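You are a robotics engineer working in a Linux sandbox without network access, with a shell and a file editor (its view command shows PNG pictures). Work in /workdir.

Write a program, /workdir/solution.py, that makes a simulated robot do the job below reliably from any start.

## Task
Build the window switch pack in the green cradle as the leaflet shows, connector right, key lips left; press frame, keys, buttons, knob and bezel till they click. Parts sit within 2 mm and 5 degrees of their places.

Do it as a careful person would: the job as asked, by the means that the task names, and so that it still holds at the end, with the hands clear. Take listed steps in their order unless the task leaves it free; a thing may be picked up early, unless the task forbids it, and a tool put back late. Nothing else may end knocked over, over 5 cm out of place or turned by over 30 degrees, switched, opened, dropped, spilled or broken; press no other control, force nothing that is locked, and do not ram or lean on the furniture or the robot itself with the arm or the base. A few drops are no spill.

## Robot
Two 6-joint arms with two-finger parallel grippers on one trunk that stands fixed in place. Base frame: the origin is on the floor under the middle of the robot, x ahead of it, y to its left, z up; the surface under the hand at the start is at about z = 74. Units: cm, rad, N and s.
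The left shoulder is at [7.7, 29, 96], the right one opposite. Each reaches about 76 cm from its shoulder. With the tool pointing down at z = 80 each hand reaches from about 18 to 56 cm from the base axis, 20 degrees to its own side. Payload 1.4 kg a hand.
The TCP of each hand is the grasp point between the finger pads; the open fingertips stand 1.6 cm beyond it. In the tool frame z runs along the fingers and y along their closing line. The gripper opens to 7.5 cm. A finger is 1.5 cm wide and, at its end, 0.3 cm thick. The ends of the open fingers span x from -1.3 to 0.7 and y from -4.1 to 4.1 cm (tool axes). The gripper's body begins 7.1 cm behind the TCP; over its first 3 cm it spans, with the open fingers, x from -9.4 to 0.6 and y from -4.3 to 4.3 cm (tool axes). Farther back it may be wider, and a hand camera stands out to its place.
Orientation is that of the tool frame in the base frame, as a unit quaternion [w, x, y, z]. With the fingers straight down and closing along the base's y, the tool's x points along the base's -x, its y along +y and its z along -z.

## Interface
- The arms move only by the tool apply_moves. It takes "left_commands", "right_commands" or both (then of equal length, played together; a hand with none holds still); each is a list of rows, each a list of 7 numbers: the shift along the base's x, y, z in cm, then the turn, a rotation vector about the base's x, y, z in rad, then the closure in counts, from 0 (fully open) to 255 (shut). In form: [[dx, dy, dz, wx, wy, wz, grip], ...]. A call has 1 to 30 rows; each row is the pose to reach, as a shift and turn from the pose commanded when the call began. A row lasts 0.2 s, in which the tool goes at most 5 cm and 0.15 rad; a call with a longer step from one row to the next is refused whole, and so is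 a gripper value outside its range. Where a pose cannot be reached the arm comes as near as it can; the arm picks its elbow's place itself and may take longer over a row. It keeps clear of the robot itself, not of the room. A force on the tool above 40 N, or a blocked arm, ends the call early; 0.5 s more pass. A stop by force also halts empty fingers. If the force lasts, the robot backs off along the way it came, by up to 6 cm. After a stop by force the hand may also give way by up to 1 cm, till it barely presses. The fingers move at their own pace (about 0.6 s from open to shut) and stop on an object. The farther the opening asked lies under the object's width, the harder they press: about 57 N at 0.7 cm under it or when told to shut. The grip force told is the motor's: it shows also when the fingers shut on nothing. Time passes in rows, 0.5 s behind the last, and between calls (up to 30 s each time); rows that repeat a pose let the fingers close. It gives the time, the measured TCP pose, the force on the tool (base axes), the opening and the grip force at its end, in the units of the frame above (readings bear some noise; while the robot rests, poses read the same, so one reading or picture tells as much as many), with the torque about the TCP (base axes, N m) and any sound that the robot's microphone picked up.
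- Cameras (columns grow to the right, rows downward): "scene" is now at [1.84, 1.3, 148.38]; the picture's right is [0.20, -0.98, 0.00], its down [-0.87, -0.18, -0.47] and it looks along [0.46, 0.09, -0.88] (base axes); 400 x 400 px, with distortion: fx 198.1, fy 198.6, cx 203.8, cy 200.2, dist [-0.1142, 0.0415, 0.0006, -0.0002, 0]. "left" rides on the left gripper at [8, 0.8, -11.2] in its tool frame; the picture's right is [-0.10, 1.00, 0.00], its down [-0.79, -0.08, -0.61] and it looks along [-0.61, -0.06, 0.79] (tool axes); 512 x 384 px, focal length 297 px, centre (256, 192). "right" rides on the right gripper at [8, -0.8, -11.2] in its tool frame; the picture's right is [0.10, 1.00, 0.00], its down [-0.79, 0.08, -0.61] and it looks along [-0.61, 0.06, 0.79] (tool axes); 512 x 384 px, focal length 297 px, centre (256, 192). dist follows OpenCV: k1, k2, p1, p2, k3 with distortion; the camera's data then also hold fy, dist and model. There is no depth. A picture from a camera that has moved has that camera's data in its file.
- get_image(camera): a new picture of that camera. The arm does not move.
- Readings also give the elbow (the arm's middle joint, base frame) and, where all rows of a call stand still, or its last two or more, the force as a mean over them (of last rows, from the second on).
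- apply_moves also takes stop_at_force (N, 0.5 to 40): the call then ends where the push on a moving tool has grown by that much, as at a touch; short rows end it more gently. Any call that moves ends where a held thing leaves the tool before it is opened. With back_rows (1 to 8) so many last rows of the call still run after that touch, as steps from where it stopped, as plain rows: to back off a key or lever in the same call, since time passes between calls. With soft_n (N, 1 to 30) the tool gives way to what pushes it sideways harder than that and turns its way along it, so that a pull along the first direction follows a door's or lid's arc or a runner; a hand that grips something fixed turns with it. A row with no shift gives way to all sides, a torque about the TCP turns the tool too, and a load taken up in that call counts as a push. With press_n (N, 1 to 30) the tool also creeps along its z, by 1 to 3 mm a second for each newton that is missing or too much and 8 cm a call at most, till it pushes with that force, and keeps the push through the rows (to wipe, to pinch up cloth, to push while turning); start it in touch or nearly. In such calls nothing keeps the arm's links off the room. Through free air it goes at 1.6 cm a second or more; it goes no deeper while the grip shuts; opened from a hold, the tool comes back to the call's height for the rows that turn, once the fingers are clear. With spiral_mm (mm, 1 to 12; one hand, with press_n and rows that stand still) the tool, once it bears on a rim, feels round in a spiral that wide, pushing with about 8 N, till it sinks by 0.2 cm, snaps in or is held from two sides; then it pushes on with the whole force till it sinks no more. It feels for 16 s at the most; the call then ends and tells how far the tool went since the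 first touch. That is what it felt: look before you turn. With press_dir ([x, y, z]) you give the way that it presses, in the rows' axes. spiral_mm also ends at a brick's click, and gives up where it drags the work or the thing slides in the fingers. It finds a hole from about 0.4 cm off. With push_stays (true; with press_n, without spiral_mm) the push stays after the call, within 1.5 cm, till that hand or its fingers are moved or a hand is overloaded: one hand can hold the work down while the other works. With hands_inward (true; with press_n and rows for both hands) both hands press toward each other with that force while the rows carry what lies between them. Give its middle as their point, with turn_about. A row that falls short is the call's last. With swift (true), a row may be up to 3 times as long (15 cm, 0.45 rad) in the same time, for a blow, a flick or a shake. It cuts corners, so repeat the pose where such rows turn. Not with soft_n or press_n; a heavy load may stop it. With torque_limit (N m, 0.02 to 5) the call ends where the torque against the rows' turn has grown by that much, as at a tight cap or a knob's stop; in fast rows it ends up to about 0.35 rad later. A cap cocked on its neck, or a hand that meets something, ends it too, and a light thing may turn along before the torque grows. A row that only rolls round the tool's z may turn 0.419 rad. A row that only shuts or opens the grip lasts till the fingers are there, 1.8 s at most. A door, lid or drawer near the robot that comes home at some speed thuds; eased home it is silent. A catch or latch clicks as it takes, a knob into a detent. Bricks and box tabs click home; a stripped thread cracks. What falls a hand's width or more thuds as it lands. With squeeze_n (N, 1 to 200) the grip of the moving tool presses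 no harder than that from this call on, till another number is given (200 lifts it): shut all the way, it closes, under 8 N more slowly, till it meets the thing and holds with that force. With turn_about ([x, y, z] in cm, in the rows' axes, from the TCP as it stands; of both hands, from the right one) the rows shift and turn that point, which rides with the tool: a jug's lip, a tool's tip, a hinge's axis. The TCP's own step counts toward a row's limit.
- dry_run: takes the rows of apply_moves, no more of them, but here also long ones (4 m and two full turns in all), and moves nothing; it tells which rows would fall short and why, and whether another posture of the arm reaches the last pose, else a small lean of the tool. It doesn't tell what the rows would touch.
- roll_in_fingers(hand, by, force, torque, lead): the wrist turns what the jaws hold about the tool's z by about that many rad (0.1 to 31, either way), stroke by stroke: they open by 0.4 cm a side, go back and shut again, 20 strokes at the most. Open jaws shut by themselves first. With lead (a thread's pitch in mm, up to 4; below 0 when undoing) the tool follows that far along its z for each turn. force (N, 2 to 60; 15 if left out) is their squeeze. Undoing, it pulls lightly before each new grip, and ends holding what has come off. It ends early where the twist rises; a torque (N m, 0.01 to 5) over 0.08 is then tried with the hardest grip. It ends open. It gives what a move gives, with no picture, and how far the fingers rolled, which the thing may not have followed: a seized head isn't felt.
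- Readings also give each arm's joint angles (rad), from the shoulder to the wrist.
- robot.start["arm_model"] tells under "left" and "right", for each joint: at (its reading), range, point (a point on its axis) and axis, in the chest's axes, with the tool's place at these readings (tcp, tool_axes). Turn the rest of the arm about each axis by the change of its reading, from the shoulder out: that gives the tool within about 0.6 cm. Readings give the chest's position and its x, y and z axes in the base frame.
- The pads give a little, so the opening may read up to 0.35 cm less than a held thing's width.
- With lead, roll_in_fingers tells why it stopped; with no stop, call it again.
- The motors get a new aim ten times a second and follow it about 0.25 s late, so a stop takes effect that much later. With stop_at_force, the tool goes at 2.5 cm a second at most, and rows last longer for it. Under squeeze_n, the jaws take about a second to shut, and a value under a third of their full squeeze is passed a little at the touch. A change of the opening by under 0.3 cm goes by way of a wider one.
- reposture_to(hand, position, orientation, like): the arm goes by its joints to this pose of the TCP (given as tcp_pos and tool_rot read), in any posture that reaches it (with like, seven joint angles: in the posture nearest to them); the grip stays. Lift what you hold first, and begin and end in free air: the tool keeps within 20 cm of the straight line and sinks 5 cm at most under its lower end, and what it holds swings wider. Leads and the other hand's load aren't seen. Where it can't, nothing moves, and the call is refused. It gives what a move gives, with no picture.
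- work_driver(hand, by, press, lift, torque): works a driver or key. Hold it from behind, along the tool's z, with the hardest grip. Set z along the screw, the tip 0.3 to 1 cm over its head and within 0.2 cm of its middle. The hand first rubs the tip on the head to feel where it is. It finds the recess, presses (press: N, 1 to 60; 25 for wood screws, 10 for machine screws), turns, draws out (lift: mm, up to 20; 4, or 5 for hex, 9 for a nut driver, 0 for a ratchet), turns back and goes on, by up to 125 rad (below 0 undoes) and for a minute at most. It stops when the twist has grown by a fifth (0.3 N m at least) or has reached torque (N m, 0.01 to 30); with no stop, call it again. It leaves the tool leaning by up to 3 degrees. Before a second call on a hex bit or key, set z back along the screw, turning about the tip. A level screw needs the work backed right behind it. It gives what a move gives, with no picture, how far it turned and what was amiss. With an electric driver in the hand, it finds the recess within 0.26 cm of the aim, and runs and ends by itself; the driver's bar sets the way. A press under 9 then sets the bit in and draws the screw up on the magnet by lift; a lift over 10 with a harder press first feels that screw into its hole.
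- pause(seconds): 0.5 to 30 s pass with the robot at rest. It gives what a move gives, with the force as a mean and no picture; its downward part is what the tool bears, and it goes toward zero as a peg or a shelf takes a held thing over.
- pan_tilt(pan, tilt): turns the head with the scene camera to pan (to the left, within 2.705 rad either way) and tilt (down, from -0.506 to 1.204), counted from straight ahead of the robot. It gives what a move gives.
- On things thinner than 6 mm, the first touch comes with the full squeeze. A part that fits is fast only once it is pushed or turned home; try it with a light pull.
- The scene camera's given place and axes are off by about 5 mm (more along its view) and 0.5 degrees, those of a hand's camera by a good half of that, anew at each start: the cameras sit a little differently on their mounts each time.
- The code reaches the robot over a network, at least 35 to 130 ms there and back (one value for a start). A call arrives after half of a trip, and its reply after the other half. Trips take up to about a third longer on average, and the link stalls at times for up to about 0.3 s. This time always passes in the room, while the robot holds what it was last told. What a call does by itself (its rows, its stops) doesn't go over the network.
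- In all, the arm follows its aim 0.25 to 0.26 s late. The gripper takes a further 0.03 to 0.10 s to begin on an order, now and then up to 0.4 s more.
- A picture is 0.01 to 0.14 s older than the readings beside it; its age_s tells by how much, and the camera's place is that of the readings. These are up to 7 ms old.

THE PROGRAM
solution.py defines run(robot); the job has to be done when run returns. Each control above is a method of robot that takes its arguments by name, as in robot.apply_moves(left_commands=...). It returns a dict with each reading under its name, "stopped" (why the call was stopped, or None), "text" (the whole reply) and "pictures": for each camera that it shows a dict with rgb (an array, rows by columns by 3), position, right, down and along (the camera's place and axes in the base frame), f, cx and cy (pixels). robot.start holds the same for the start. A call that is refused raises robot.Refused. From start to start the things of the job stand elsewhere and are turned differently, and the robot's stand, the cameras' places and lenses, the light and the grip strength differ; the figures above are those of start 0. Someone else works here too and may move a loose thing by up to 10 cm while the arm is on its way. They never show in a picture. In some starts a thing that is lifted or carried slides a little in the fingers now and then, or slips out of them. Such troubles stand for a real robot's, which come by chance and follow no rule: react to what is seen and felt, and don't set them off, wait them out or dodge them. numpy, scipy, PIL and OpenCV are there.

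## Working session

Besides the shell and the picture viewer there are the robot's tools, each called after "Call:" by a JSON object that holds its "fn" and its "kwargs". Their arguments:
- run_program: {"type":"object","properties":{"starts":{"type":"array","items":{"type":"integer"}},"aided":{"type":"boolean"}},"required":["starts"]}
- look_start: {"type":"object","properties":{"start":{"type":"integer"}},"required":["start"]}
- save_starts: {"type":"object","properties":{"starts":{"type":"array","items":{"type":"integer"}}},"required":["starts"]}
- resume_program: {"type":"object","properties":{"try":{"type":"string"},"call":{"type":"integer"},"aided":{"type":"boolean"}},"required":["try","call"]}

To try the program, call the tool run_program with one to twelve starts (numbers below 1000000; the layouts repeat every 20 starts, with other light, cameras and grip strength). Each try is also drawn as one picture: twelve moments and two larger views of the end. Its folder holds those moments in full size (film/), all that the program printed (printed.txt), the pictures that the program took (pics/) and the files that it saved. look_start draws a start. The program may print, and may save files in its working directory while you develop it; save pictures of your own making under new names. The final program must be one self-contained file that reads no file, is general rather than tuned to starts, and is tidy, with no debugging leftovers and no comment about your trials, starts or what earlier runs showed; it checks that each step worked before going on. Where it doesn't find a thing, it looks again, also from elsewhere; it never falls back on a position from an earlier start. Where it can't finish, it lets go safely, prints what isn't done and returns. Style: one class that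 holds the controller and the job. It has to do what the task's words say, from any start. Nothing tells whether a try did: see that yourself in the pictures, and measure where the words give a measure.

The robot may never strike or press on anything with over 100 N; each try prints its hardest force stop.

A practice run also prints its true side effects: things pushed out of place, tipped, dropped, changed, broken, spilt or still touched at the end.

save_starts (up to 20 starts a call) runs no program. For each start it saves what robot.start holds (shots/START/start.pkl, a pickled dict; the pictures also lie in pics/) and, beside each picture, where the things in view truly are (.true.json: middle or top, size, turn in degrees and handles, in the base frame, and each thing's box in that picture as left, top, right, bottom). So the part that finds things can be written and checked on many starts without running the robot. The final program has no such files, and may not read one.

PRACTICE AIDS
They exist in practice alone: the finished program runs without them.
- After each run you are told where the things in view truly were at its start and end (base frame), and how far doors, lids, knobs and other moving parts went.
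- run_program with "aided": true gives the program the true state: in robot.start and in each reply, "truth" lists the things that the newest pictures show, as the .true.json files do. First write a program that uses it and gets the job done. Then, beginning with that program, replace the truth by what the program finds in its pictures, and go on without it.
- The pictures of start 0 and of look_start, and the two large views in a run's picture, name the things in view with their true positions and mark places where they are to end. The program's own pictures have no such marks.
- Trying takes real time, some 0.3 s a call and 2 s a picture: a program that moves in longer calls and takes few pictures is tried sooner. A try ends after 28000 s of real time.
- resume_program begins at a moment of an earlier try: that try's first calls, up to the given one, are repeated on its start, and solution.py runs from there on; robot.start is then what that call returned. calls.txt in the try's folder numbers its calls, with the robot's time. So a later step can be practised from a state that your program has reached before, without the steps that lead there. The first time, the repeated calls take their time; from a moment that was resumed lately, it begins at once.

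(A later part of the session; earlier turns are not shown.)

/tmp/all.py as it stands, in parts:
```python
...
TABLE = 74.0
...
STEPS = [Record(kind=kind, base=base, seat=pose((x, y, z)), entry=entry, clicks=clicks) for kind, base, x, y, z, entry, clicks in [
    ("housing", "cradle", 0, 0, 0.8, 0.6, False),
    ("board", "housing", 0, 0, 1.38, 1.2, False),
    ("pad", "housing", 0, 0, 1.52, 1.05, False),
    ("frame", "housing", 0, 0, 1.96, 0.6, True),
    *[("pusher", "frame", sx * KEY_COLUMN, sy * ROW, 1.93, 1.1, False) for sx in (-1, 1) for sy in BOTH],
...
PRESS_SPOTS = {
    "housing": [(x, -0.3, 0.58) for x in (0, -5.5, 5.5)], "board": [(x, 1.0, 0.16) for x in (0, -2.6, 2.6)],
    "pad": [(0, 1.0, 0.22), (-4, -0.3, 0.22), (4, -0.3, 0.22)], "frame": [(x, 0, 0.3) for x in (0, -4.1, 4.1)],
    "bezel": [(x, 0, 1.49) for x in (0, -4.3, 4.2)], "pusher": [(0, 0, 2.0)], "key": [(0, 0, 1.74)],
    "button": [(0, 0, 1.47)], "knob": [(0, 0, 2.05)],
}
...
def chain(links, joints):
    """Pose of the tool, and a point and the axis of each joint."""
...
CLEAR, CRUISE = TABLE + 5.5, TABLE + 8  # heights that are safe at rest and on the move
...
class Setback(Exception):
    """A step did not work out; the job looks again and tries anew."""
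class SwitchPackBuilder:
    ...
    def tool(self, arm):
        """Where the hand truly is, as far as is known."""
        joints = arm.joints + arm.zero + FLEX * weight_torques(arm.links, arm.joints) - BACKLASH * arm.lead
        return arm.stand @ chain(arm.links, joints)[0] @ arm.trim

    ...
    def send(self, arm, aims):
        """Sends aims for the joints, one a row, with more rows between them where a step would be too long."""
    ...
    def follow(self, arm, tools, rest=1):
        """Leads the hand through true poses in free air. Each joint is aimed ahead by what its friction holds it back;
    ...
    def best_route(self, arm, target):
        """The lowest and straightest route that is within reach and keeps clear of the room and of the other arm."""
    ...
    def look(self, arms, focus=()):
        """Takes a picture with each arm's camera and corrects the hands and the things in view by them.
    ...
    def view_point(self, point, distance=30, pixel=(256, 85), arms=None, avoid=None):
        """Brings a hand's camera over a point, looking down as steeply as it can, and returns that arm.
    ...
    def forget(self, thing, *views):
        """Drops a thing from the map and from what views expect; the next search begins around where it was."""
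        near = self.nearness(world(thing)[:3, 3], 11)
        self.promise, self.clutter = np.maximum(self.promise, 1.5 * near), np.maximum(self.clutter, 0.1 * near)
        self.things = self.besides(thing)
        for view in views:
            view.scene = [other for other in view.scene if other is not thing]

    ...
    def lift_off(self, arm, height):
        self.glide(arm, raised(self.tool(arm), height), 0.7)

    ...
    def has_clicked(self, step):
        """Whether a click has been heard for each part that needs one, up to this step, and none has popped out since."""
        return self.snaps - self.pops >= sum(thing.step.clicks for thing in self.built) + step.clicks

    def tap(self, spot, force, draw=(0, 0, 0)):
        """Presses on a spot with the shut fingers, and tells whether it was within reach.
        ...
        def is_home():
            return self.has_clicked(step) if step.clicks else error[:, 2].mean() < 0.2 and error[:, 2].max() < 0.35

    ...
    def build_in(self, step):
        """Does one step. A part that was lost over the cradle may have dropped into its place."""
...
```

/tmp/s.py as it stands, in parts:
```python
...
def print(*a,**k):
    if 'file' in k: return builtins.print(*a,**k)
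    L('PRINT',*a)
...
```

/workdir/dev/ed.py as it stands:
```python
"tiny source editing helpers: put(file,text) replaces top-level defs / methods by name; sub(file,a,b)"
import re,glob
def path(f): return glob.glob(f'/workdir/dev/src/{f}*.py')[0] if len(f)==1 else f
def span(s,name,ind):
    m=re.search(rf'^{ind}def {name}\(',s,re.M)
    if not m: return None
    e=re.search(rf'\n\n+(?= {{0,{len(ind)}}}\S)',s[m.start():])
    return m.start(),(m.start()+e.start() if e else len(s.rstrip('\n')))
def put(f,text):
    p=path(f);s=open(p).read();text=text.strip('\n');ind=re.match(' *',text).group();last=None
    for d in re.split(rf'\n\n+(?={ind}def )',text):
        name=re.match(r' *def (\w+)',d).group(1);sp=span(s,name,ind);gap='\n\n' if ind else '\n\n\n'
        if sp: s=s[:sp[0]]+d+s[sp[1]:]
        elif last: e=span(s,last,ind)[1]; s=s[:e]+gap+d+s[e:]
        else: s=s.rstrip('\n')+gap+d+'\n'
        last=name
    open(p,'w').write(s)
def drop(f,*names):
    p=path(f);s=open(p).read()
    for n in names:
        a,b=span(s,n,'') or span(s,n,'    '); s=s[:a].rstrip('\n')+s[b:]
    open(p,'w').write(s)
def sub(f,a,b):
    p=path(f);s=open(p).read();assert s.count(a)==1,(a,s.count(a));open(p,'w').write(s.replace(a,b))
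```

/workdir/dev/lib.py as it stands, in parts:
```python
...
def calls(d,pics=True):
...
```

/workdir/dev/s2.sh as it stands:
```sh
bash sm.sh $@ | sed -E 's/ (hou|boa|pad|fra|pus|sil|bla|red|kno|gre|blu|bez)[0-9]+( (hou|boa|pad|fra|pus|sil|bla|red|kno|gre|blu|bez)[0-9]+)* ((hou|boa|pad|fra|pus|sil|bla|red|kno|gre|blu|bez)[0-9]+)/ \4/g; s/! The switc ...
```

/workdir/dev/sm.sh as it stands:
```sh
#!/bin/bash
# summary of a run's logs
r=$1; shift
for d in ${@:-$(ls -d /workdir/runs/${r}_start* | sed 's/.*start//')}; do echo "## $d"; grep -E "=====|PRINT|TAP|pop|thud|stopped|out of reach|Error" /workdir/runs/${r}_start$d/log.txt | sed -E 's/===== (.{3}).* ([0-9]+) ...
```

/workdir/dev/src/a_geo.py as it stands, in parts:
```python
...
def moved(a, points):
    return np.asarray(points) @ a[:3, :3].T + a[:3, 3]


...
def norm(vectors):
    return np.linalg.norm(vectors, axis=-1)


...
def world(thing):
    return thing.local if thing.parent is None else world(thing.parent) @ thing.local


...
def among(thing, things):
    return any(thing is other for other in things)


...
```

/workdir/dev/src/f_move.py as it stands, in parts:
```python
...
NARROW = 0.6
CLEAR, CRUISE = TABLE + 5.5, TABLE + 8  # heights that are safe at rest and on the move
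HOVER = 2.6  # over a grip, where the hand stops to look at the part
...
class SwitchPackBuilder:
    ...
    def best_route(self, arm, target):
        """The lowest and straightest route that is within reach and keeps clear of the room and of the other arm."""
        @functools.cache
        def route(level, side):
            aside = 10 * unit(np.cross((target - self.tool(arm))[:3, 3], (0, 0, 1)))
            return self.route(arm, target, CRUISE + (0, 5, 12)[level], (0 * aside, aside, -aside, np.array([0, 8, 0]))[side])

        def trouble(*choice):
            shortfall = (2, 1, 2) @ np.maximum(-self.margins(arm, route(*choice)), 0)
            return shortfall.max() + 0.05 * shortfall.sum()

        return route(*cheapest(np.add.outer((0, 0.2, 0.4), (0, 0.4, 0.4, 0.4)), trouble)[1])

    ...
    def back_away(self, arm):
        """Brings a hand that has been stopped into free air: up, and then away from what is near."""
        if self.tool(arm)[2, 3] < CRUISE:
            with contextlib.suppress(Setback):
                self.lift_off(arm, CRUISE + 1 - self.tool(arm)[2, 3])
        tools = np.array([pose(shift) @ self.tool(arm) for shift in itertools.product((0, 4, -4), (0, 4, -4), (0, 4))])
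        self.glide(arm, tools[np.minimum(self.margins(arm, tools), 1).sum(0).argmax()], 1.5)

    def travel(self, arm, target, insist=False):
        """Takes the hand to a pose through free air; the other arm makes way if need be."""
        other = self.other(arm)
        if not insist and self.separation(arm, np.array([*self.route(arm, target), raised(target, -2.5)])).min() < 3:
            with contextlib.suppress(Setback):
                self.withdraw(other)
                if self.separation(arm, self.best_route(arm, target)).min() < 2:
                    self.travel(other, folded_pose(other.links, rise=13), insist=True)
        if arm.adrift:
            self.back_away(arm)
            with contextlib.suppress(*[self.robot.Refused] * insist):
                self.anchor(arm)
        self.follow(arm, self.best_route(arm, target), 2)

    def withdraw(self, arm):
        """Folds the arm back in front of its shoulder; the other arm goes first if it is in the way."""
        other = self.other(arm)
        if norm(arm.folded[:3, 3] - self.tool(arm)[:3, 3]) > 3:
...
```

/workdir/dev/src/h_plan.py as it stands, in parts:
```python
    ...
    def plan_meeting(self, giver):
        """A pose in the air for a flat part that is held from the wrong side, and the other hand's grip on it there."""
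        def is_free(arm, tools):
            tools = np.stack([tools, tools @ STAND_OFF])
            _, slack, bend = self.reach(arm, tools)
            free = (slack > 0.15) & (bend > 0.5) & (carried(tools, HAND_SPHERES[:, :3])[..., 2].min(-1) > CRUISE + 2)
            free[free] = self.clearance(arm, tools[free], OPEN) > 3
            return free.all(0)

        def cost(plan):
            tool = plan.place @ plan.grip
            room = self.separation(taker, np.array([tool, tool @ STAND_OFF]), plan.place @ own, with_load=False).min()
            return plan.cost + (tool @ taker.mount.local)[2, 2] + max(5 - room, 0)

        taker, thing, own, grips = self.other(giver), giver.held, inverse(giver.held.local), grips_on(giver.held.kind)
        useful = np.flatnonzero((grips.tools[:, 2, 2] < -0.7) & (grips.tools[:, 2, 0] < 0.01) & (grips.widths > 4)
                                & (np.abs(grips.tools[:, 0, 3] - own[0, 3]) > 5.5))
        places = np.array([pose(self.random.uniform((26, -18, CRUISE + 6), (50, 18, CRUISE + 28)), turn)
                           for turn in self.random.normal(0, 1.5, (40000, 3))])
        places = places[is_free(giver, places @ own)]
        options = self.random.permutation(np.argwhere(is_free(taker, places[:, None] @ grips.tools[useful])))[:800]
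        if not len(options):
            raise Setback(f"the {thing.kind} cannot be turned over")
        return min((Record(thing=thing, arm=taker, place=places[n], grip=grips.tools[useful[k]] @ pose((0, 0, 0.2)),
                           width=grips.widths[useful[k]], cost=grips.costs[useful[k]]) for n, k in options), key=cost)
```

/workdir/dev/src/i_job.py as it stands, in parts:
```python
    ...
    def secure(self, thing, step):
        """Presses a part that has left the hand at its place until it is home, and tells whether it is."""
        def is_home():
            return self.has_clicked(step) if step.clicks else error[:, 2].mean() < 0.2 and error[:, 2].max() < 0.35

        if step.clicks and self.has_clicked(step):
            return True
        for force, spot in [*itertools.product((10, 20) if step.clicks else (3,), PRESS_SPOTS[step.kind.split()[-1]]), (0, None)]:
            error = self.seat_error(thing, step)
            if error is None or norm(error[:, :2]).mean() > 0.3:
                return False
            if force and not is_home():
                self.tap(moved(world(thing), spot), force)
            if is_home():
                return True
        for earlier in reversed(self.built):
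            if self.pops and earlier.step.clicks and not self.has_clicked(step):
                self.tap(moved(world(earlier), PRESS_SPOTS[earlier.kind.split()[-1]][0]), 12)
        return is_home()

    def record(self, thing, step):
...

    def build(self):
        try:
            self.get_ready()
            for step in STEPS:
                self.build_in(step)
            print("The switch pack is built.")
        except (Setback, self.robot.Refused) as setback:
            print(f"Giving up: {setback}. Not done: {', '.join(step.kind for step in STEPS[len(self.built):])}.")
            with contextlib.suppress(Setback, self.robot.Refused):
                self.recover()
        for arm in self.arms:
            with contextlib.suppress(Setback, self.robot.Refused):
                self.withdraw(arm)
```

```bash
cd /workdir/dev; cat > t.py <<'E'
from ed import *
sub('f','''CLEAR, CRUISE = TABLE + 5.5, TABLE + 8  # heights that are safe at rest and on the move''','''CLEAR, CRUISE = TABLE + 5.5, TABLE + 10.5  # heights that are safe at rest and on the move''')
sub('f','''        """The lowest and straightest route that''','''        """The plainest route that''')
sub('f','CRUISE + (0, 5, 12)[level]','CRUISE + (0, 4, 9.5, -2.5)[level]')
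sub('f','np.add.outer((0, 0.2, 0.4), (0, 0.4, 0.4, 0.4))','np.add.outer((0, 0.2, 0.4, 0.7), (0, 0.4, 0.4, 0.4))')
sub('f','''        if self.tool(arm)[2, 3] < CRUISE:
            with contextlib.suppress(Setback):
                self.lift_off(arm, CRUISE + 1 - self.tool(arm)[2, 3])''','''        if self.tool(arm)[2, 3] < CLEAR + 2.5:
            with contextlib.suppress(Setback):
                self.lift_off(arm, CLEAR + 3.5 - self.tool(arm)[2, 3])''')
sub('f','''        self.follow(arm, self.best_route(arm, target), 2)
''','''        self.follow(arm, self.best_route(arm, target), 2)
        if norm((chain(arm.links, arm.aim)[0] - chain(arm.links, arm.joints)[0])[:3, 3]) > 7:
            self.send(arm, [arm.joints])
            raise Setback(f"the {arm.name} hand was held up on its way")
''')
sub('h','.min(-1) > CRUISE + 2)','.min(-1) > CRUISE)')
sub('h','(26, -18, CRUISE + 6), (50, 18, CRUISE + 28)','(26, -18, TABLE + 14), (50, 18, TABLE + 36)')
sub('i','''        for earlier in reversed(self.built):
            if self.pops and earlier.step.clicks and not self.has_clicked(step):
                self.tap(moved(world(earlier), PRESS_SPOTS[earlier.kind.split()[-1]][0]), 12)
        return is_home()
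''','''        if self.pops:
            self.mend(step)
        return is_home()

    def mend(self, step):
        """Sees to an earlier part that has popped out: it is pressed home again or, if it is gone, left to be built in anew."""
        clicked = [thing for thing in reversed(self.built) if thing.step.clicks]
        arm = self.view_point(world(self.cradle)[:3, 3], 20)
        if arm and clicked:
            self.look([arm], clicked)
            gone = min(clicked, key=lambda thing: thing.share + (thing.count < 12))
            if gone.share < 0.25 and gone.count >= 12:
                self.built = [thing for thing in self.built if thing is not gone]
                self.stray = gone.kind
                self.forget(gone)
        for thing in clicked:
            if not self.has_clicked(step):
                self.tap(moved(world(thing), PRESS_SPOTS[thing.kind.split()[-1]][0]), 12)
''')
sub('i','''            for step in STEPS:
                self.build_in(step)
''','''            while self.steps_left():
                self.build_in(self.steps_left()[0])
''')
sub('i','STEPS[len(self.built):]','self.steps_left()')
sub('i','''    def build(self):''','''    def steps_left(self):
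        return [step for step in STEPS if not among(step, [thing.step for thing in self.built])]

    def build(self):''')
E
python3 t.py; grep -n "CRUISE" src/*.py | cut -c1-140; grep -n "def among" -A3 src/a_geo.py; grep -n "^STEPS" -B8 -A16 src/*.py | cut -c1-170
python3 - <<'E'
import pickle,glob,numpy as np,re
# distance aim-vs-reading can't be had directly; show how rows.py/aims.py do it
print(open('/workdir/dev/aims.py').read())
E
```

```text
src/f_move.py:7:CLEAR, CRUISE = TABLE + 5.5, TABLE + 10.5  # heights that are safe at rest and on the move
src/f_move.py:138:            return self.route(arm, target, CRUISE + (0, 4, 9.5, -2.5)[level], (0 * aside, aside, -aside, np.array([0, 8, 0
src/f_move.py:223:    def route(self, arm, target, height=CRUISE, bow=np.zeros(3)):
src/h_plan.py:115:            free = (slack > 0.15) & (bend > 0.5) & (carried(tools, HAND_SPHERES[:, :3])[..., 2].min(-1) > CRUISE)
93:def among(thing, things):
94-    return any(thing is other for other in things)
95-
96-
src/b_shapes.py-153-    "chest": shape_of([block(-12, 16.5, -42, 42, 79, 85.3, (60, 60, 60), False)]),
src/b_shapes.py-154-}
src/b_shapes.py-155-
src/b_shapes.py-156-STANDS = ["rack", "rails", "rest"]
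src/b_shapes.py-157-LONG = ["housing", "board", "pad", "frame", "bezel"]
src/b_shapes.py-158-
src/b_shapes.py-159-# The leaflet's steps: the part, the part that guides it, its place, how far over that place it first meets something,
src/b_shapes.py-160-# and whether it clicks.
src/b_shapes.py:161:STEPS = [Record(kind=kind, base=base, seat=pose((x, y, z)), entry=entry, clicks=clicks) for kind, base, x, y, z, entry, clicks in [
src/b_shapes.py-162-    ("housing", "cradle", 0, 0, 0.8, 0.6, False),
src/b_shapes.py-163-    ("board", "housing", 0, 0, 1.38, 1.2, False),
src/b_shapes.py-164-    ("pad", "housing", 0, 0, 1.52, 1.05, False),
src/b_shapes.py-165-    ("frame", "housing", 0, 0, 1.96, 0.6, True),
src/b_shapes.py-166-    *[("pusher", "frame", sx * KEY_COLUMN, sy * ROW, 1.93, 1.1, False) for sx in (-1, 1) for sy in BOTH],
src/b_shapes.py-167-    *[("silver key", "frame", -KEY_COLUMN, sy * ROW, 2.58, 0.55, True) for sy in BOTH],
src/b_shapes.py-168-    *[("black key", "frame", KEY_COLUMN, sy * ROW, 2.58, 0.55, True) for sy in BOTH],
src/b_shapes.py-169-    ("red button", "frame", -BUTTON_COLUMN, -ROW, 2.67, 0.65, True),
src/b_shapes.py-170-    ("knob", "frame", -BUTTON_COLUMN, ROW, 2.67, 0.65, True),
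src/b_shapes.py-171-    ("green button", "frame", BUTTON_COLUMN, -ROW, 2.67, 0.65, True),
src/b_shapes.py-172-    ("blue button", "frame", BUTTON_COLUMN, ROW, 2.67, 0.65, True),
src/b_shapes.py-173-    ("bezel", "frame", 0, 0, 2.0, 1.5, True),
src/b_shapes.py-174-]]
src/b_shapes.py-175-
src/b_shapes.py-176-# Where a part is taken from above: x or (x, y), the directions (degrees from x) that the hand may face, the width between the
src/b_shapes.py-177-# fingers, the height of the top there, and how deep the fingertips go below it. With the first of these it is built in.
from lib import *
run,s,h,a0,a1=sys.argv[1:6];C=calls(rundir(run,s),False)
class R: start=C[0][2]
b=SwitchPackBuilder(R);a=b.arms[h=='right'];aim=None
for c in C[1:]:
    if c[0]=='mark':
        if c[1]['tag']=='look' and int(a0)<=c[1]['n']<=int(a1): H=c[1]['arms'][h=='right']['hand'];print('   look',c[1]['n'],(c[1]['arms'][h=='right']['zero']*1e3).round(),'det %.1e %.1e'%(np.linalg.det(H)-1,np.linalg.det(c[1]['bench'])-1),['%s %.0e'%(t['kind'][:3],np.linalg.det(t['pose'])-1) for t in c[1]['things'] if abs(np.linalg.det(t['pose'])-1)>1e-6])
        continue
    if c[0]=='get_image': continue
    b.note(c[2])
    if c[0]=='reposture_to' and c[1]['hand']==h:
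        q=np.array(c[1]['orientation']);aim=pose(c[1]['position'],unit(q[1:])*2*np.arccos(q[0]))
    if c[0]=='apply_moves' and h+'_commands' in c[1] and aim is not None:
        r=c[1][h+'_commands'][-1];aim=pose(aim[:3,3]+r[:3],rotation(r[3:6])@aim[:3,:3])
        if int(a0)<=c[2]['n']<=int(a1): print(c[2]['n'],len(c[1][h+'_commands']),a.joints,((solve_joints(a.links,aim)[0]-a.joints)*1e3).round())
    if c[2].get('stopped'): aim=chain(a.links,a.joints)[0]
print(a.links.crook)
```

```bash
cd /workdir/dev; cat src/*.py tap.py e13.py > ../solution.py; python3 chk.py; cat > t.py <<'E'
from lib import *
import glob
D=[]
for d in sorted(glob.glob('/workdir/runs/030_start*'))+sorted(glob.glob('/workdir/runs/029_start*')):
    C=calls(d,False)
    for h in ('left','right'):
        aim=None
        for c in C[1:]:
            if c[0] in('mark','get_image'): continue
            if c[0]=='reposture_to' and c[1]['hand']==h: aim=np.array(c[1]['position'])
            if c[0]=='apply_moves' and h+'_commands' in c[1] and aim is not None:
                R=c[1][h+'_commands'];aim=aim+R[-1][:3]
                if len(R)>3 and R[-1]==R[-2]==R[-3] and R[0]!=R[-1]: D.append((round(float(norm(aim-c[2][h+'_tcp_pos'])),1),d[-11:],c[2]['n']))
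            if c[2].get('stopped') or any('out of reach' in k for k in c[2]): aim=None
print(len(D),np.percentile([d[0] for d in D],[50,90,99]),sorted(D)[-8:])
E
python3 t.py
```

```text
unused: ['os'] ['__init__', 'build']
2469 [0.9 1.6 2.1] [(3.5, '030_start93', 944), (3.5, '030_start93', 995), (4.5, '030_start93', 948), (4.5, '030_start93', 960), (4.6, '030_start93', 1027), (6.0, '030_start93', 1033), (8.1, '029_start67', 85), (9.2, '030_start93', 604)]
```

```bash
cd /workdir/dev; python3 - <<'E'
from ed import *
sub('f','[:3, 3]) > 7:','[:3, 3]) > 5:')
E
cat src/*.py tap.py e13.py > ../solution.py; python3 chk.py
```

```text
unused: ['os'] ['__init__', 'build']
```

Call:
{"fn": "run_program", "kwargs": {"starts": [93,81,83,84,85,86,88,89,92,94,96,97], "aided": true}}

```text
start 93: the program ran to its end; ended at 1732 s after 954 calls; force stops 0; side effects: none; picture: runs/035_start93/film.png
truly, at the start (base frame, cm): dark grey housing middle [44.4, 26.0, 74.9], turned -47.0 degrees; green circuit board middle [36.7, 23.4, 75.4], turned -49.0 degrees; silicone key pad middle [31.9, 18.0, 75.5], turned -47.0 degrees; orange pusher middle [37.4, 0.6, 75.0], turned -66.0 degrees; orange pusher middle [49.7, 28.2, 75.0], turned 74.0 degrees; white guide frame middle [23.5, 11.2, 75.7], turned -45.0 degrees; silver window key middle [62.6, 1.1, 74.9], turned -59.0 degrees; silver window key middle [55.6, -12.6, 74.9], turned -45.0 degrees; black window key middle [67.3, -1.3, 74.9], turned -20.0 degrees; black window key middle [56.2, -6.2, 74.9], turned -45.0 degrees; red push button middle [41.3, 13.2, 74.7], turned 73.0 degrees; blue push button middle [64.6, 6.5, 74.7], turned -149.0 degrees; black mirror knob middle [40.1, -3.8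, 75.0], turned -24.0 degrees; grey trim bezel middle [71.2, -13.7, 74.7], turned 11.0 degrees; grey tray middle [13.6, 38.4, 75.1], turned -45.0 degrees; leaflet middle [71.2, 25.4, 87.3], turned -47.0 degrees
truly, at the end (base frame, cm): white guide frame middle [49.8, 8.1, 76.7], turned -45.0 degrees; silver window key middle [47.4, 8.8, 77.5], turned -45.0 degrees; silver window key middle [49.1, 10.6, 77.5], turned -45.0 degrees; black window key middle [50.4, 5.9, 77.5], turned -46.0 degrees; black window key middle [52.0, 7.6, 77.5], turned -45.0 degrees; red push button middle [44.8, 11.3, 77.5], turned 45.0 degrees; blue push button middle [54.8, 4.9, 77.5], turned 134.0 degrees; green push button middle [53.1, 3.2, 77.5], turned -44.0 degrees; black mirror knob middle [46.5, 13.0, 77.7], turned -53.0 degrees; grey trim bezel middle [49.8, 8.1, 76.8], turned -45.0 degrees; grey tray middle [13.7, 38.4, 75.1], turned -45.0 degrees; door middle [19.2, -82.9, 99.9], turned to 0.0 degrees (shut 0.0, open 100.0)
truly, parts that move: door turns from 0 (shut) to 100 (open) degrees: 0 at the start, 0 to 0 on the way, 0 at the end
17 10 0

start 81: the program ran to its end; ended at 1071 s after 612 calls; force stops 0; side effects: none; picture: runs/035_start81/film.png
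truly, at the start (base frame, cm): dark grey housing middle [55.8, 13.3, 74.9], turned -94.0 degrees; green circuit board middle [46.0, 11.3, 75.4], turned -90.0 degrees; silicone key pad middle [36.6, 11.3, 75.5], turned -99.0 degrees; orange pusher middle [42.8, 20.5, 75.0], turned 120.0 degrees; orange pusher middle [33.4, -21.7, 75.0], turned 154.0 degrees; orange pusher middle [35.6, -26.1, 75.0], turned 153.0 degrees; orange pusher middle [52.7, -29.1, 75.0], turned -58.0 degrees; white guide frame middle [28.1, 12.0, 75.7], turned -84.0 degrees; silver window key middle [48.3, -22.1, 74.9], turned -78.0 degrees; silver window key middle [48.8, -30.5, 74.9], turned -74.0 degrees; black window key middle [38.3, -22.3, 74.9], turned -122.0 degrees; black window key middle [37.3, -34.7, 74.9], turned -114.0 degrees; red push button middle [33.6, 1.1, 74.7], turned -158.0 degrees; blue push button middle [32.3, -30.2, 74.7], turned -154.0 degrees; green push button middle [40.5, 0.7, 74.7], turned -128.0 degrees; black mirror knob middle [27.1, -0.2, 75.0], turned 138.0 degrees
truly, at the end (base frame, cm): dark grey housing middle [46.0, -10.2, 75.7], turned -90.0 degrees; white guide frame middle [46.0, -9.5, 76.7], turned -90.0 degrees; silver window key middle [47.1, -7.2, 77.5], turned -90.0 degrees; silver window key middle [44.7, -7.2, 77.5], turned -89.0 degrees; black window key middle [44.8, -11.4, 77.5], turned -90.0 degrees; black window key middle [47.2, -11.4, 77.5], turned -89.0 degrees; red push button middle [44.7, -3.7, 77.5], turned 90.0 degrees; blue push button middle [47.2, -15.3, 77.5], turned 90.0 degrees; green push button middle [44.8, -15.3, 77.5], turned 90.0 degrees; black mirror knob middle [47.1, -3.7, 77.7], turned 47.0 degrees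; grey trim bezel middle [46.0, -9.5, 76.8], turned 90.0 degrees; grey tray middle [41.8, 37.5, 75.1], turned -90.0 degrees
17 10 0

start 83: the program ran to its end; ended at 1222 s after 649 calls; force stops 0; side effects: none; picture: runs/035_start83/film.png
truly, at the start (base frame, cm): dark grey housing middle [37.3, 32.9, 74.9], turned -42.0 degrees; green circuit board middle [29.5, 28.3, 75.2], turned -45.0 degrees; silicone key pad middle [25.8, 19.8, 75.5], turned -43.0 degrees; orange pusher middle [41.4, 45.5, 75.0], turned -30.0 degrees; orange pusher middle [34.6, 15.6, 75.0], turned -57.0 degrees; orange pusher middle [50.9, 17.4, 75.0], turned 76.0 degrees; orange pusher middle [44.9, -10.6, 75.0], turned -147.0 degrees; white guide frame middle [34.3, -0.9, 74.7], turned 115.0 degrees; silver window key middle [54.9, -2.5, 74.9], turned -64.0 degrees; silver window key middle [48.4, -3.2, 74.9], turned -60.0 degrees; black window key middle [52.5, 2.0, 74.9], turned -90.0 degrees; black window key middle [55.3, -9.9, 74.9], turned -174.0 degrees; red push button middle [52.4, 13.7, 74.7], turned -38.0 degrees; blue push button middle [25.5, 4.9, 74.7], turned 43.0 degrees; green push button middle [58.7, -4.2, 74.7], turned 150.0 degrees; black mirror knob middle [44.8, -19.0, 75.0], turned 99.0 degrees
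truly, at the end (base frame, cm): white guide frame middle [46.3, 11.6, 76.7], turned -45.0 degrees; silver window key middle [43.9, 12.4, 77.5], turned -45.0 degrees; silver window key middle [45.6, 14.0, 77.5], turned -45.0 degrees; black window key middle [48.5, 11.1, 77.5], turned -45.0 degrees; black window key middle [46.8, 9.4, 77.5], turned -45.0 degrees; red push button middle [41.4, 14.9, 77.5], turned -135.0 degrees; blue push button middle [51.3, 8.3, 77.5], turned -45.0 degrees; green push button middle [49.6, 6.7, 77.5], turned 45.0 degrees; black mirror knob middle [43.1, 16.6, 77.7], turned 62.0 degrees; grey trim bezel middle [46.3, 11.6, 76.8], turned 134.0 degrees; grey tray middle [10.1, 41.9, 75.1], turned -45.0 degrees; door middle [15.7, -79.3, 99.9], turned to 0.0 degrees (shut 0.0, open 100.0)
truly, parts that move: door turns from 0 (shut) to 100 (open) degrees: 0 at the start, 0 to 0 on the way, 0 at the end
17 10 0

start 84: the program ran to its end; ended at 1329 s after 759 calls; force stops 0; side effects: none; picture: runs/035_start84/film.png
truly, at the start (base frame, cm): dark grey housing middle [54.1, 28.2, 74.9], turned -41.0 degrees; green circuit board middle [39.9, 27.6, 75.4], turned -58.0 degrees; silicone key pad middle [33.6, 22.7, 75.5], turned -44.0 degrees; orange pusher middle [41.3, 16.1, 75.0], turned 131.0 degrees; orange pusher middle [64.5, -2.2, 75.0], turned 17.0 degrees; orange pusher middle [61.2, 20.4, 75.0], turned 144.0 degrees; orange pusher middle [40.5, 6.4, 75.0], turned -173.0 degrees; white guide frame middle [27.9, 15.2, 75.7], turned -49.0 degrees; silver window key middle [62.3, 2.6, 74.9], turned -24.0 degrees; silver window key middle [59.5, -9.7, 74.9], turned -66.0 degrees; black window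 key middle [55.1, -4.1, 74.9], turned -53.0 degrees; red push button middle [50.6, -6.8, 74.7], turned -166.0 degrees; blue push button middle [48.6, 39.8, 74.7], turned -4.0 degrees; green push button middle [49.7, -15.1, 74.7], turned 56.0 degrees; black mirror knob middle [38.9, 0.3, 75.0], turned 25.0 degrees; grey trim bezel middle [72.4, 4.4, 74.7], turned 128.0 degrees
truly, at the end (base frame, cm): dark grey housing middle [53.9, 11.1, 75.7], turned -45.0 degrees; white guide frame middle [53.4, 11.6, 76.7], turned -45.0 degrees; silver window key middle [52.6, 14.0, 77.5], turned -45.0 degrees; silver window key middle [51.0, 12.3, 77.5], turned -46.0 degrees; black window key middle [55.6, 11.1, 77.5], turned -45.0 degrees; black window key middle [53.9, 9.4, 77.5], turned -45.0 degrees; red push button middle [48.4, 14.9, 77.5], turned 135.0 degrees; blue push button middle [58.3, 8.3, 77.5], turned -45.0 degrees; green push button middle [56.6, 6.6, 77.5], turned -45.0 degrees; black mirror knob middle [50.1, 16.6, 77.7], turned -24.0 degrees; grey trim bezel middle [53.4, 11.6, 76.8], turned -45.0 degrees; grey tray middle [17.2, 41.9, 75.1], turned -45.0 degrees; door middle [22.8, -79.3, 99.9], turned to 0.0 degrees (shut 0.0, open 100.0)
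truly, parts that move: door turns from 0 (shut) to 100 (open) degrees: 0 at the start, 0 to 0 on the way, 0 at the end
17 10 0

start 85: the program ran to its end; ended at 1580 s after 924 calls; force stops 0; side effects: none; picture: runs/035_start85/film.png
truly, at the start (base frame, cm): dark grey housing middle [58.4, -10.4, 74.9], turned -93.0 degrees; green circuit board middle [49.4, -8.9, 75.4], turned -89.0 degrees; silicone key pad middle [41.0, -7.9, 75.5], turned -92.0 degrees; orange pusher middle [35.0, -31.5, 75.0], turned 131.0 degrees; orange pusher middle [39.6, -48.3, 75.0], turned 170.0 degrees; orange pusher middle [31.6, -42.1, 75.0], turned -176.0 degrees; orange pusher middle [32.6, -18.4, 75.0], turned -22.0 degrees; white guide frame middle [33.7, -8.0, 75.7], turned -84.0 degrees; black window key middle [37.7, -52.3, 74.9], turned 149.0 degrees; red push button middle [28.4, -19.4, 74.7], turned -6.0 degrees; blue push button middle [31.8, -29.8, 74.7], turned 95.0 degrees; green push button middle [64.9, -15.1, 74.7], turned -131.0 degrees; black mirror knob middle [36.2, -25.0, 75.0], turned -32.0 degrees; grey trim bezel middle [60.3, -35.8, 74.7], turned -85.0 degrees; grey tray middle [46.8, 17.5, 75.1], turned -90.0 degrees
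truly, at the end (base frame, cm): dark grey housing middle [51.0, -30.2, 75.7], turned -90.0 degrees; white guide frame middle [51.0, -29.5, 76.7], turned -90.0 degrees; silver window key middle [52.2, -27.2, 77.5], turned -90.0 degrees; silver window key middle [49.8, -27.2, 77.5], turned -89.0 degrees; black window key middle [49.8, -31.4, 77.5], turned -90.0 degrees; black window key middle [52.2, -31.4, 77.5], turned -91.0 degrees; red push button middle [49.8, -23.7, 77.5], turned -90.0 degrees; blue push button middle [52.1, -35.3, 77.5], turned -90.0 degrees; green push button middle [49.7, -35.3, 77.5], turned 90.0 degrees; black mirror knob middle [52.2, -23.7, 77.7], turned -105.0 degrees; grey trim bezel middle [51.0, -29.5, 76.8], turned 90.0 degrees; grey tray middle [46.8, 17.5, 75.1], turned -90.0 degrees
17 10 0

start 86: the program ran to its end; ended at 1170 s after 644 calls; force stops 0; side effects: none; picture: runs/035_start86/film.png
truly, at the start (base frame, cm): dark grey housing middle [47.1, 27.9, 74.9], turned -62.0 degrees; green circuit board middle [32.7, 26.9, 75.4], turned -61.0 degrees; silicone key pad middle [26.0, 22.3, 75.5], turned -46.0 degrees; orange pusher middle [56.0, -8.6, 75.0], turned -147.0 degrees; orange pusher middle [47.3, -8.9, 75.0], turned 93.0 degrees; orange pusher middle [33.0, 3.0, 75.0], turned 29.0 degrees; orange pusher middle [50.2, -10.8, 75.0], turned -85.0 degrees; white guide frame middle [44.0, 5.2, 75.6], turned 120.0 degrees; silver window key middle [57.6, 2.5, 74.9], turned -21.0 degrees; silver window key middle [59.2, 11.2, 74.9], turned -66.0 degrees; black window key middle [50.9, -5.1, 74.9], turned -52.0 degrees; black window key middle [39.9, -4.0, 74.9], turned -62.0 degrees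; red push button middle [60.7, -2.3, 74.7], turned -6.0 degrees; blue push button middle [30.2, 0.9, 74.7], turned -85.0 degrees; green push button middle [30.4, 8.0, 74.7], turned 156.0 degrees; black mirror knob middle [54.8, -16.1, 75.0], turned -32.0 degrees
truly, at the end (base frame, cm): white guide frame middle [46.3, 11.7, 76.7], turned -45.0 degrees; silver window key middle [43.8, 12.4, 77.5], turned -45.0 degrees; silver window key middle [45.5, 14.1, 77.5], turned -47.0 degrees; black window key middle [46.8, 9.4, 77.5], turned -46.0 degrees; black window key middle [48.5, 11.1, 77.5], turned -45.0 degrees; red push button middle [41.3, 14.9, 77.5], turned -134.0 degrees; blue push button middle [51.2, 8.4, 77.5], turned -135.0 degrees; green push button middle [49.5, 6.7, 77.5], turned 45.0 degrees; black mirror knob middle [43.0, 16.6, 77.7], turned -82.0 degrees; grey trim bezel middle [46.3, 11.7, 76.8], turned -45.0 degrees; grey tray middle [10.1, 41.9, 75.1], turned -45.0 degrees; door middle [15.7, -79.3, 99.9], turned to 0.0 degrees (shut 0.0, open 100.0)
truly, parts that move: door turns from 0 (shut) to 100 (open) degrees: 0 at the start, 0 to 0 on the way, 0 at the end
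17 10 0

start 88: the program ran to its end; ended at 1403 s after 729 calls; force stops 0; side effects: none; picture: runs/035_start88/film.png
truly, at the start (base frame, cm): dark grey housing middle [50.2, 23.8, 74.9], turned 115.0 degrees; green circuit board middle [35.5, 24.0, 75.4], turned -54.0 degrees; silicone key pad middle [29.6, 17.3, 75.5], turned -45.0 degrees; orange pusher middle [48.7, 0.2, 74.4], turned 120.0 degrees; orange pusher middle [24.2, 2.2, 75.0], turned 69.0 degrees; orange pusher middle [36.6, -1.6, 75.0], turned 136.0 degrees; orange pusher middle [51.3, -5.3, 75.0], turned 57.0 degrees; white guide frame middle [23.8, 11.4, 75.7], turned -41.0 degrees; silver window key middle [58.6, -2.1, 74.9], turned -125.0 degrees; silver window key middle [63.5, 0.0, 74.9], turned 113.0 degrees; black window key middle [39.5, -4.8, 74.9], turned -52.0 degrees; black window key middle [48.3, -14.5, 74.9], turned -47.0 degrees; red push button middle [28.6, -2.0, 74.7], turned 13.0 degrees; green push button middle [57.9, -12.9, 74.7], turned 30.0 degrees; black mirror knob middle [43.4, 14.8, 75.0], turned 39.0 degrees; grey trim bezel middle [68.0, 7.0, 74.7], turned 143.0 degrees
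truly, at the end (base frame, cm): dark grey housing middle [50.3, 7.6, 75.7], turned -45.0 degrees; white guide frame middle [49.9, 8.1, 76.7], turned -45.0 degrees; silver window key middle [49.1, 10.5, 77.5], turned -45.0 degrees; silver window key middle [47.4, 8.8, 77.5], turned -45.0 degrees; black window key middle [52.1, 7.6, 77.5], turned -45.0 degrees; black window key middle [50.4, 5.9, 77.5], turned -45.0 degrees; red push button middle [44.9, 11.3, 77.5], turned -44.0 degrees; blue push button middle [54.8, 4.9, 77.5], turned -135.0 degrees; green push button middle [53.1, 3.2, 77.5], turned -44.0 degrees; black mirror knob middle [46.6, 13.0, 77.7], turned -13.0 degrees; grey trim bezel middle [49.9, 8.1, 76.8], turned -45.0 degrees; grey tray middle [13.6, 38.4, 75.1], turned -45.0 degrees; door middle [19.2, -82.9, 99.9], turned to 0.0 degrees (shut 0.0, open 100.0)
truly, parts that move: door turns from 0 (shut) to 100 (open) degrees: 0 at the start, 0 to 0 on the way, 0 at the end
17 10 0

start 89: the program ran to its end; ended at 1415 s after 818 calls; force stops 0; side effects: none; picture: runs/035_start89/film.png
truly, at the start (base frame, cm): dark grey housing middle [46.9, 24.7, 74.9], turned 127.0 degrees; green circuit board middle [36.7, 23.7, 75.4], turned -43.0 degrees; silicone key pad middle [29.0, 17.9, 75.5], turned -46.0 degrees; orange pusher middle [30.3, 0.1, 75.0], turned -179.0 degrees; orange pusher middle [34.3, 0.9, 75.0], turned -74.0 degrees; orange pusher middle [44.3, -19.6, 75.0], turned 77.0 degrees; orange pusher middle [54.9, 13.9, 75.0], turned 54.0 degrees; white guide frame middle [21.9, 10.0, 75.7], turned -43.0 degrees; silver window key middle [58.7, -0.8, 74.9], turned -44.0 degrees; silver window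 key middle [56.6, -12.6, 74.9], turned -66.0 degrees; black window key middle [56.9, -5.2, 74.9], turned -80.0 degrees; black window key middle [56.8, -18.7, 74.9], turned 19.0 degrees; red push button middle [50.4, -14.1, 74.7], turned -161.0 degrees; blue push button middle [44.7, 5.0, 74.7], turned 136.0 degrees; green push button middle [61.2, 15.9, 74.7], turned -57.0 degrees; grey trim bezel middle [64.5, 3.6, 74.7], turned -56.0 degrees
truly, at the end (base frame, cm): white guide frame middle [49.9, 8.1, 76.7], turned -45.0 degrees; silver window key middle [49.1, 10.5, 77.5], turned -46.0 degrees; silver window key middle [47.4, 8.8, 77.5], turned -45.0 degrees; black window key middle [50.4, 5.8, 77.5], turned -45.0 degrees; black window key middle [52.1, 7.5, 77.5], turned -45.0 degrees; red push button middle [44.9, 11.3, 77.5], turned 134.0 degrees; blue push button middle [54.8, 4.8, 77.5], turned 45.0 degrees; green push button middle [53.1, 3.1, 77.5], turned -135.0 degrees; black mirror knob middle [46.6, 13.0, 77.7], turned 73.0 degrees; grey trim bezel middle [49.9, 8.1, 76.8], turned 134.0 degrees; grey tray middle [13.7, 38.4, 75.1], turned -45.0 degrees; door middle [19.2, -82.9, 99.9], turned to 0.0 degrees (shut 0.0, open 100.0)
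truly, parts that move: door turns from 0 (shut) to 100 (open) degrees: 0 at the start, 0 to 0 on the way, 0 at the end
17 10 0

start 92: the program ran to its end; ended at 1307 s after 707 calls; force stops 0; side effects: none; picture: runs/035_start92/film.png
truly, at the start (base frame, cm): dark grey housing middle [44.5, 27.2, 74.9], turned -36.0 degrees; green circuit board middle [35.0, 23.9, 75.4], turned -51.0 degrees; silicone key pad middle [30.5, 14.1, 75.3], turned -43.0 degrees; orange pusher middle [46.3, -13.4, 75.0], turned 119.0 degrees; orange pusher middle [32.9, -3.1, 75.0], turned -72.0 degrees; orange pusher middle [40.4, -3.8, 75.0], turned 142.0 degrees; white guide frame middle [21.9, 11.1, 75.7], turned -55.0 degrees; silver window key middle [55.3, -1.7, 74.9], turned -66.0 degrees; black window key middle [60.4, 1.2, 74.9], turned -170.0 degrees; black window key middle [56.3, -21.3, 74.9], turned 45.0 degrees; red push button middle [41.7, 15.3, 74.7], turned 87.0 degrees; blue push button middle [44.1, 17.9, 74.7], turned -50.0 degrees; green push button middle [54.0, -13.1, 74.7], turned 83.0 degrees; black mirror knob middle [47.6, -7.6, 75.0], turned -108.0 degrees; grey trim bezel middle [63.2, 9.8, 74.7], turned -45.0 degrees; grey tray middle [13.7, 38.4, 75.1], turned -45.0 degrees
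truly, at the end (base frame, cm): dark grey housing middle [50.4, 7.6, 75.7], turned -45.0 degrees; white guide frame middle [49.9, 8.1, 76.7], turned -45.0 degrees; black window key middle [50.4, 5.9, 77.5], turned -45.0 degrees; black window key middle [52.1, 7.6, 77.5], turned -45.0 degrees; red push button middle [44.9, 11.3, 77.5], turned 46.0 degrees; blue push button middle [54.8, 4.8, 77.5], turned -134.0 degrees; green push button middle [53.1, 3.1, 77.5], turned -44.0 degrees; black mirror knob middle [46.6, 13.0, 77.7], turned -167.0 degrees; grey trim bezel middle [49.9, 8.1, 76.8], turned 135.0 degrees; grey tray middle [13.7, 38.4, 75.1], turned -45.0 degrees; door middle [19.2, -82.9, 99.9], turned to 0.0 degrees (shut 0.0, open 100.0)
truly, parts that move: door turns from 0 (shut) to 100 (open) degrees: 0 at the start, 0 to 0 on the way, 0 at the end
17 10 0

start 94: the program ran to its end; ended at 1611 s after 1046 calls; force stops 0; side effects: none; picture: runs/035_start94/film.png
truly, at the start (base frame, cm): dark grey housing middle [43.4, 28.3, 74.9], turned -38.0 degrees; green circuit board middle [32.7, 26.4, 75.4], turned -46.0 degrees; silicone key pad middle [27.0, 20.5, 75.5], turned -48.0 degrees; orange pusher middle [38.7, -2.8, 75.0], turned 38.0 degrees; orange pusher middle [35.2, -10.3, 75.0], turned 128.0 degrees; orange pusher middle [45.4, 1.2, 75.0], turned -5.0 degrees; white guide frame middle [21.2, 14.9, 75.7], turned -55.0 degrees; silver window key middle [58.2, 4.2, 74.9], turned -40.0 degrees; silver window key middle [60.6, -19.0, 74.9], turned -158.0 degrees; black window key middle [42.7, -7.5, 74.9], turned -32.0 degrees; black window key middle [63.1, -9.5, 74.9], turned 121.0 degrees; red push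 button middle [39.0, -13.8, 74.7], turned -28.0 degrees; blue push button middle [53.5, 1.4, 74.7], turned 28.0 degrees; green push button middle [47.7, -6.3, 74.7], turned 86.0 degrees; black mirror knob middle [31.9, 5.3, 75.0], turned 121.0 degrees; grey trim bezel middle [61.7, 11.5, 74.7], turned -45.0 degrees
truly, at the end (base frame, cm): dark grey housing middle [46.8, 11.2, 75.7], turned -45.0 degrees; white guide frame middle [46.3, 11.7, 76.7], turned -45.0 degrees; silver window key middle [45.5, 14.1, 77.5], turned -46.0 degrees; silver window key middle [43.8, 12.4, 77.5], turned -44.0 degrees; black window key middle [48.5, 11.1, 77.5], turned -45.0 degrees; black window key middle [46.8, 9.4, 77.5], turned -45.0 degrees; red push button middle [41.3, 14.9, 77.5], turned -135.0 degrees; blue push button middle [51.2, 8.4, 77.5], turned -45.0 degrees; green push button middle [49.6, 6.7, 77.5], turned 45.0 degrees; black mirror knob middle [43.0, 16.6, 77.7], turned 53.0 degrees; grey trim bezel middle [46.3, 11.7, 76.8], turned 135.0 degrees; grey tray middle [10.1, 41.9, 75.1], turned -45.0 degrees; door middle [15.7, -79.3, 99.9], turned to 0.0 degrees (shut 0.0, open 100.0); leaflet middle [61.9, 36.6, 87.3], turned -34.0 degrees
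truly, parts that move: door turns from 0 (shut) to 100 (open) degrees: 0 at the start, 0 to 0 on the way, 0 at the end
17 10 0

start 96: the program ran to its end; ended at 1217 s after 627 calls; force stops 0; side effects: none; picture: runs/035_start96/film.png
truly, at the start (base frame, cm): dark grey housing middle [39.4, 31.5, 74.9], turned -49.0 degrees; green circuit board middle [31.1, 30.0, 75.2], turned -45.0 degrees; silicone key pad middle [27.5, 21.6, 75.5], turned -39.0 degrees; orange pusher middle [59.6, -8.9, 75.0], turned 104.0 degrees; orange pusher middle [29.6, 4.1, 75.0], turned -130.0 degrees; orange pusher middle [37.2, 17.8, 75.0], turned 15.0 degrees; white guide frame middle [20.7, 16.5, 75.7], turned -49.0 degrees; silver window key middle [56.4, 1.3, 74.9], turned -18.0 degrees; silver window key middle [64.7, 3.6, 74.9], turned -53.0 degrees; black window key middle [50.9, -6.6, 74.9], turned -59.0 degrees; black window key middle [60.3, -2.4, 74.9], turned -30.0 degrees; red push button middle [34.0, 12.7, 74.7], turned -140.0 degrees; blue push button middle [46.4, -5.5, 74.7], turned 14.0 degrees; green push button middle [55.1, -3.3, 74.7], turned -173.0 degrees; black mirror knob middle [39.9, -4.0, 75.0], turned 74.0 degrees; grey trim bezel middle [60.2, 14.3, 74.7], turned -42.0 degrees
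truly, at the end (base frame, cm): dark grey housing middle [46.8, 11.2, 75.7], turned -45.0 degrees; white guide frame middle [46.3, 11.6, 76.7], turned -45.0 degrees; silver window key middle [45.5, 14.1, 77.5], turned -45.0 degrees; silver window key middle [43.8, 12.4, 77.5], turned -45.0 degrees; black window key middle [48.5, 11.1, 77.5], turned -45.0 degrees; black window key middle [46.8, 9.4, 77.5], turned -45.0 degrees; red push button middle [41.3, 14.9, 77.5], turned 136.0 degrees; blue push button middle [51.2, 8.4, 77.5], turned -45.0 degrees; green push button middle [49.5, 6.7, 77.5], turned 45.0 degrees; black mirror knob middle [43.0, 16.6, 77.7], turned 32.0 degrees; grey trim bezel middle [46.3, 11.6, 76.8], turned 135.0 degrees; grey tray middle [10.1, 41.9, 75.1], turned -45.0 degrees; door middle [15.7, -79.3, 99.9], turned to 0.0 degrees (shut 0.0, open 100.0)
truly, parts that move: door turns from 0 (shut) to 100 (open) degrees: 0 at the start, 0 to 0 on the way, 0 at the end
17 10 0

start 97: the program ran to its end; ended at 896 s after 430 calls; force stops 0; side effects: none; picture: runs/035_start97/film.png
truly, at the start (base frame, cm): dark grey housing middle [42.5, 31.2, 74.9], turned -50.0 degrees; green circuit board middle [35.2, 22.2, 75.4], turned -50.0 degrees; silicone key pad middle [30.4, 14.3, 75.3], turned -44.0 degrees; orange pusher middle [36.3, -5.5, 75.0], turned -118.0 degrees; orange pusher middle [53.3, 22.0, 75.0], turned -81.0 degrees; orange pusher middle [56.0, -9.0, 75.0], turned -168.0 degrees; orange pusher middle [31.4, 2.5, 75.0], turned 32.0 degrees; white guide frame middle [23.8, 10.0, 75.7], turned -43.0 degrees; silver window key middle [65.6, 0.7, 74.9], turned 69.0 degrees; silver window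 key middle [66.1, -9.1, 74.9], turned 118.0 degrees; black window key middle [47.9, -10.1, 74.9], turned 179.0 degrees; black window key middle [59.6, -13.1, 74.9], turned -102.0 degrees; red push button middle [39.0, -1.6, 74.7], turned -121.0 degrees; blue push button middle [39.6, -7.5, 74.7], turned 130.0 degrees; green push button middle [48.1, 21.0, 74.7], turned 69.0 degrees; black mirror knob middle [45.9, -15.6, 75.0], turned -7.0 degrees
truly, at the end (base frame, cm): dark grey housing middle [50.4, 7.6, 75.7], turned -45.0 degrees; white guide frame middle [49.9, 8.1, 76.7], turned -45.0 degrees; silver window key middle [65.6, 0.7, 74.9], turned 69.0 degrees; black window key middle [47.9, -10.1, 74.9], turned 179.0 degrees; grey trim bezel middle [59.3, 11.1, 74.7], turned 137.0 degrees; grey tray middle [13.7, 38.4, 75.1], turned -45.0 degrees; door middle [19.2, -82.9, 99.9], turned to 0.0 degrees (shut 0.0, open 100.0)
truly, parts that move: door turns from 0 (shut) to 100 (open) degrees: 0 at the start, 0 to 0 on the way, 0 at the end
9 2 0
```

```bash
cd /workdir/dev; sh s2.sh 035; grep -n "=====" ../runs/035_start97/log.txt | tail -3
```

```text
## 81	hou26 bez559  ! 569 apply_moves {'stopped': 'stopped in row 10 (right hand): the he ! right arm stopped short: stopped in row 10 (right hand): the held th OK 
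## 83	hou26 bez582 OK 
## 84	hou25 pus200 ! pusher has slid in the fingers. bez702 OK 
## 85	hou24 pad80 3x TAP80 ! pad is out of reach. gre548 ! green button does not go in. bez868  ! 891 apply_moves {'stopped': 'stopped in row 8 (right hand): the hel ! right arm stopped short: stopped in row 8 (right hand): the held thi OK 
## 86	hou25 kno466  ! 497 apply_moves {'heard': 'snap', 'stops so far': 1, 'stopped': 'st bez595 OK 
## 88	hou25 bla430 TAP469 bez682 OK 
## 89	hou24 blu632 ! blue button has slid in the fingers. bez748 OK 
## 92	hou24 bez645 OK 
## 93	hou24 sil413 TAP466 bla516 TAP516 gre674 ! green button has slid in the fingers.  ! 724 apply_moves {'heard': 'snap', 'stops so far': 1, 'stopped': 'st blu727 ! fingers have not caught the blue button. TAP750 ! fingers have not caught the blue button. bez873  ! 884 apply_moves {'stops so far': 1, 'stopped': 'stopped in row 11 ( ! right arm stopped short: stopped in row 11 (right hand): the held th OK 
## 94	hou25 pus394 ! pusher does not go in. gre851 TAP892 TAP901 ! green button is not home. bez994 OK 
## 96	hou25 fra136  ! 146 apply_moves {'stopped': 'stopped in row 11 (left hand): the hel ! left arm stopped short: stopped in row 11 (left hand): the held thin bez565 OK 
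## 97	hou24 sil317 ! silver key is out of reach. 4x ! fingers have not caught the silver key. ! silver key is out of reach. 2x ! fingers have not caught the silver key. ! Giving up: the silver key could not be built in. Not done: silver ke 
183:===== pusher 222 457.2
213:===== silver key 266 541.0
243:===== silver key 317 646.3
```

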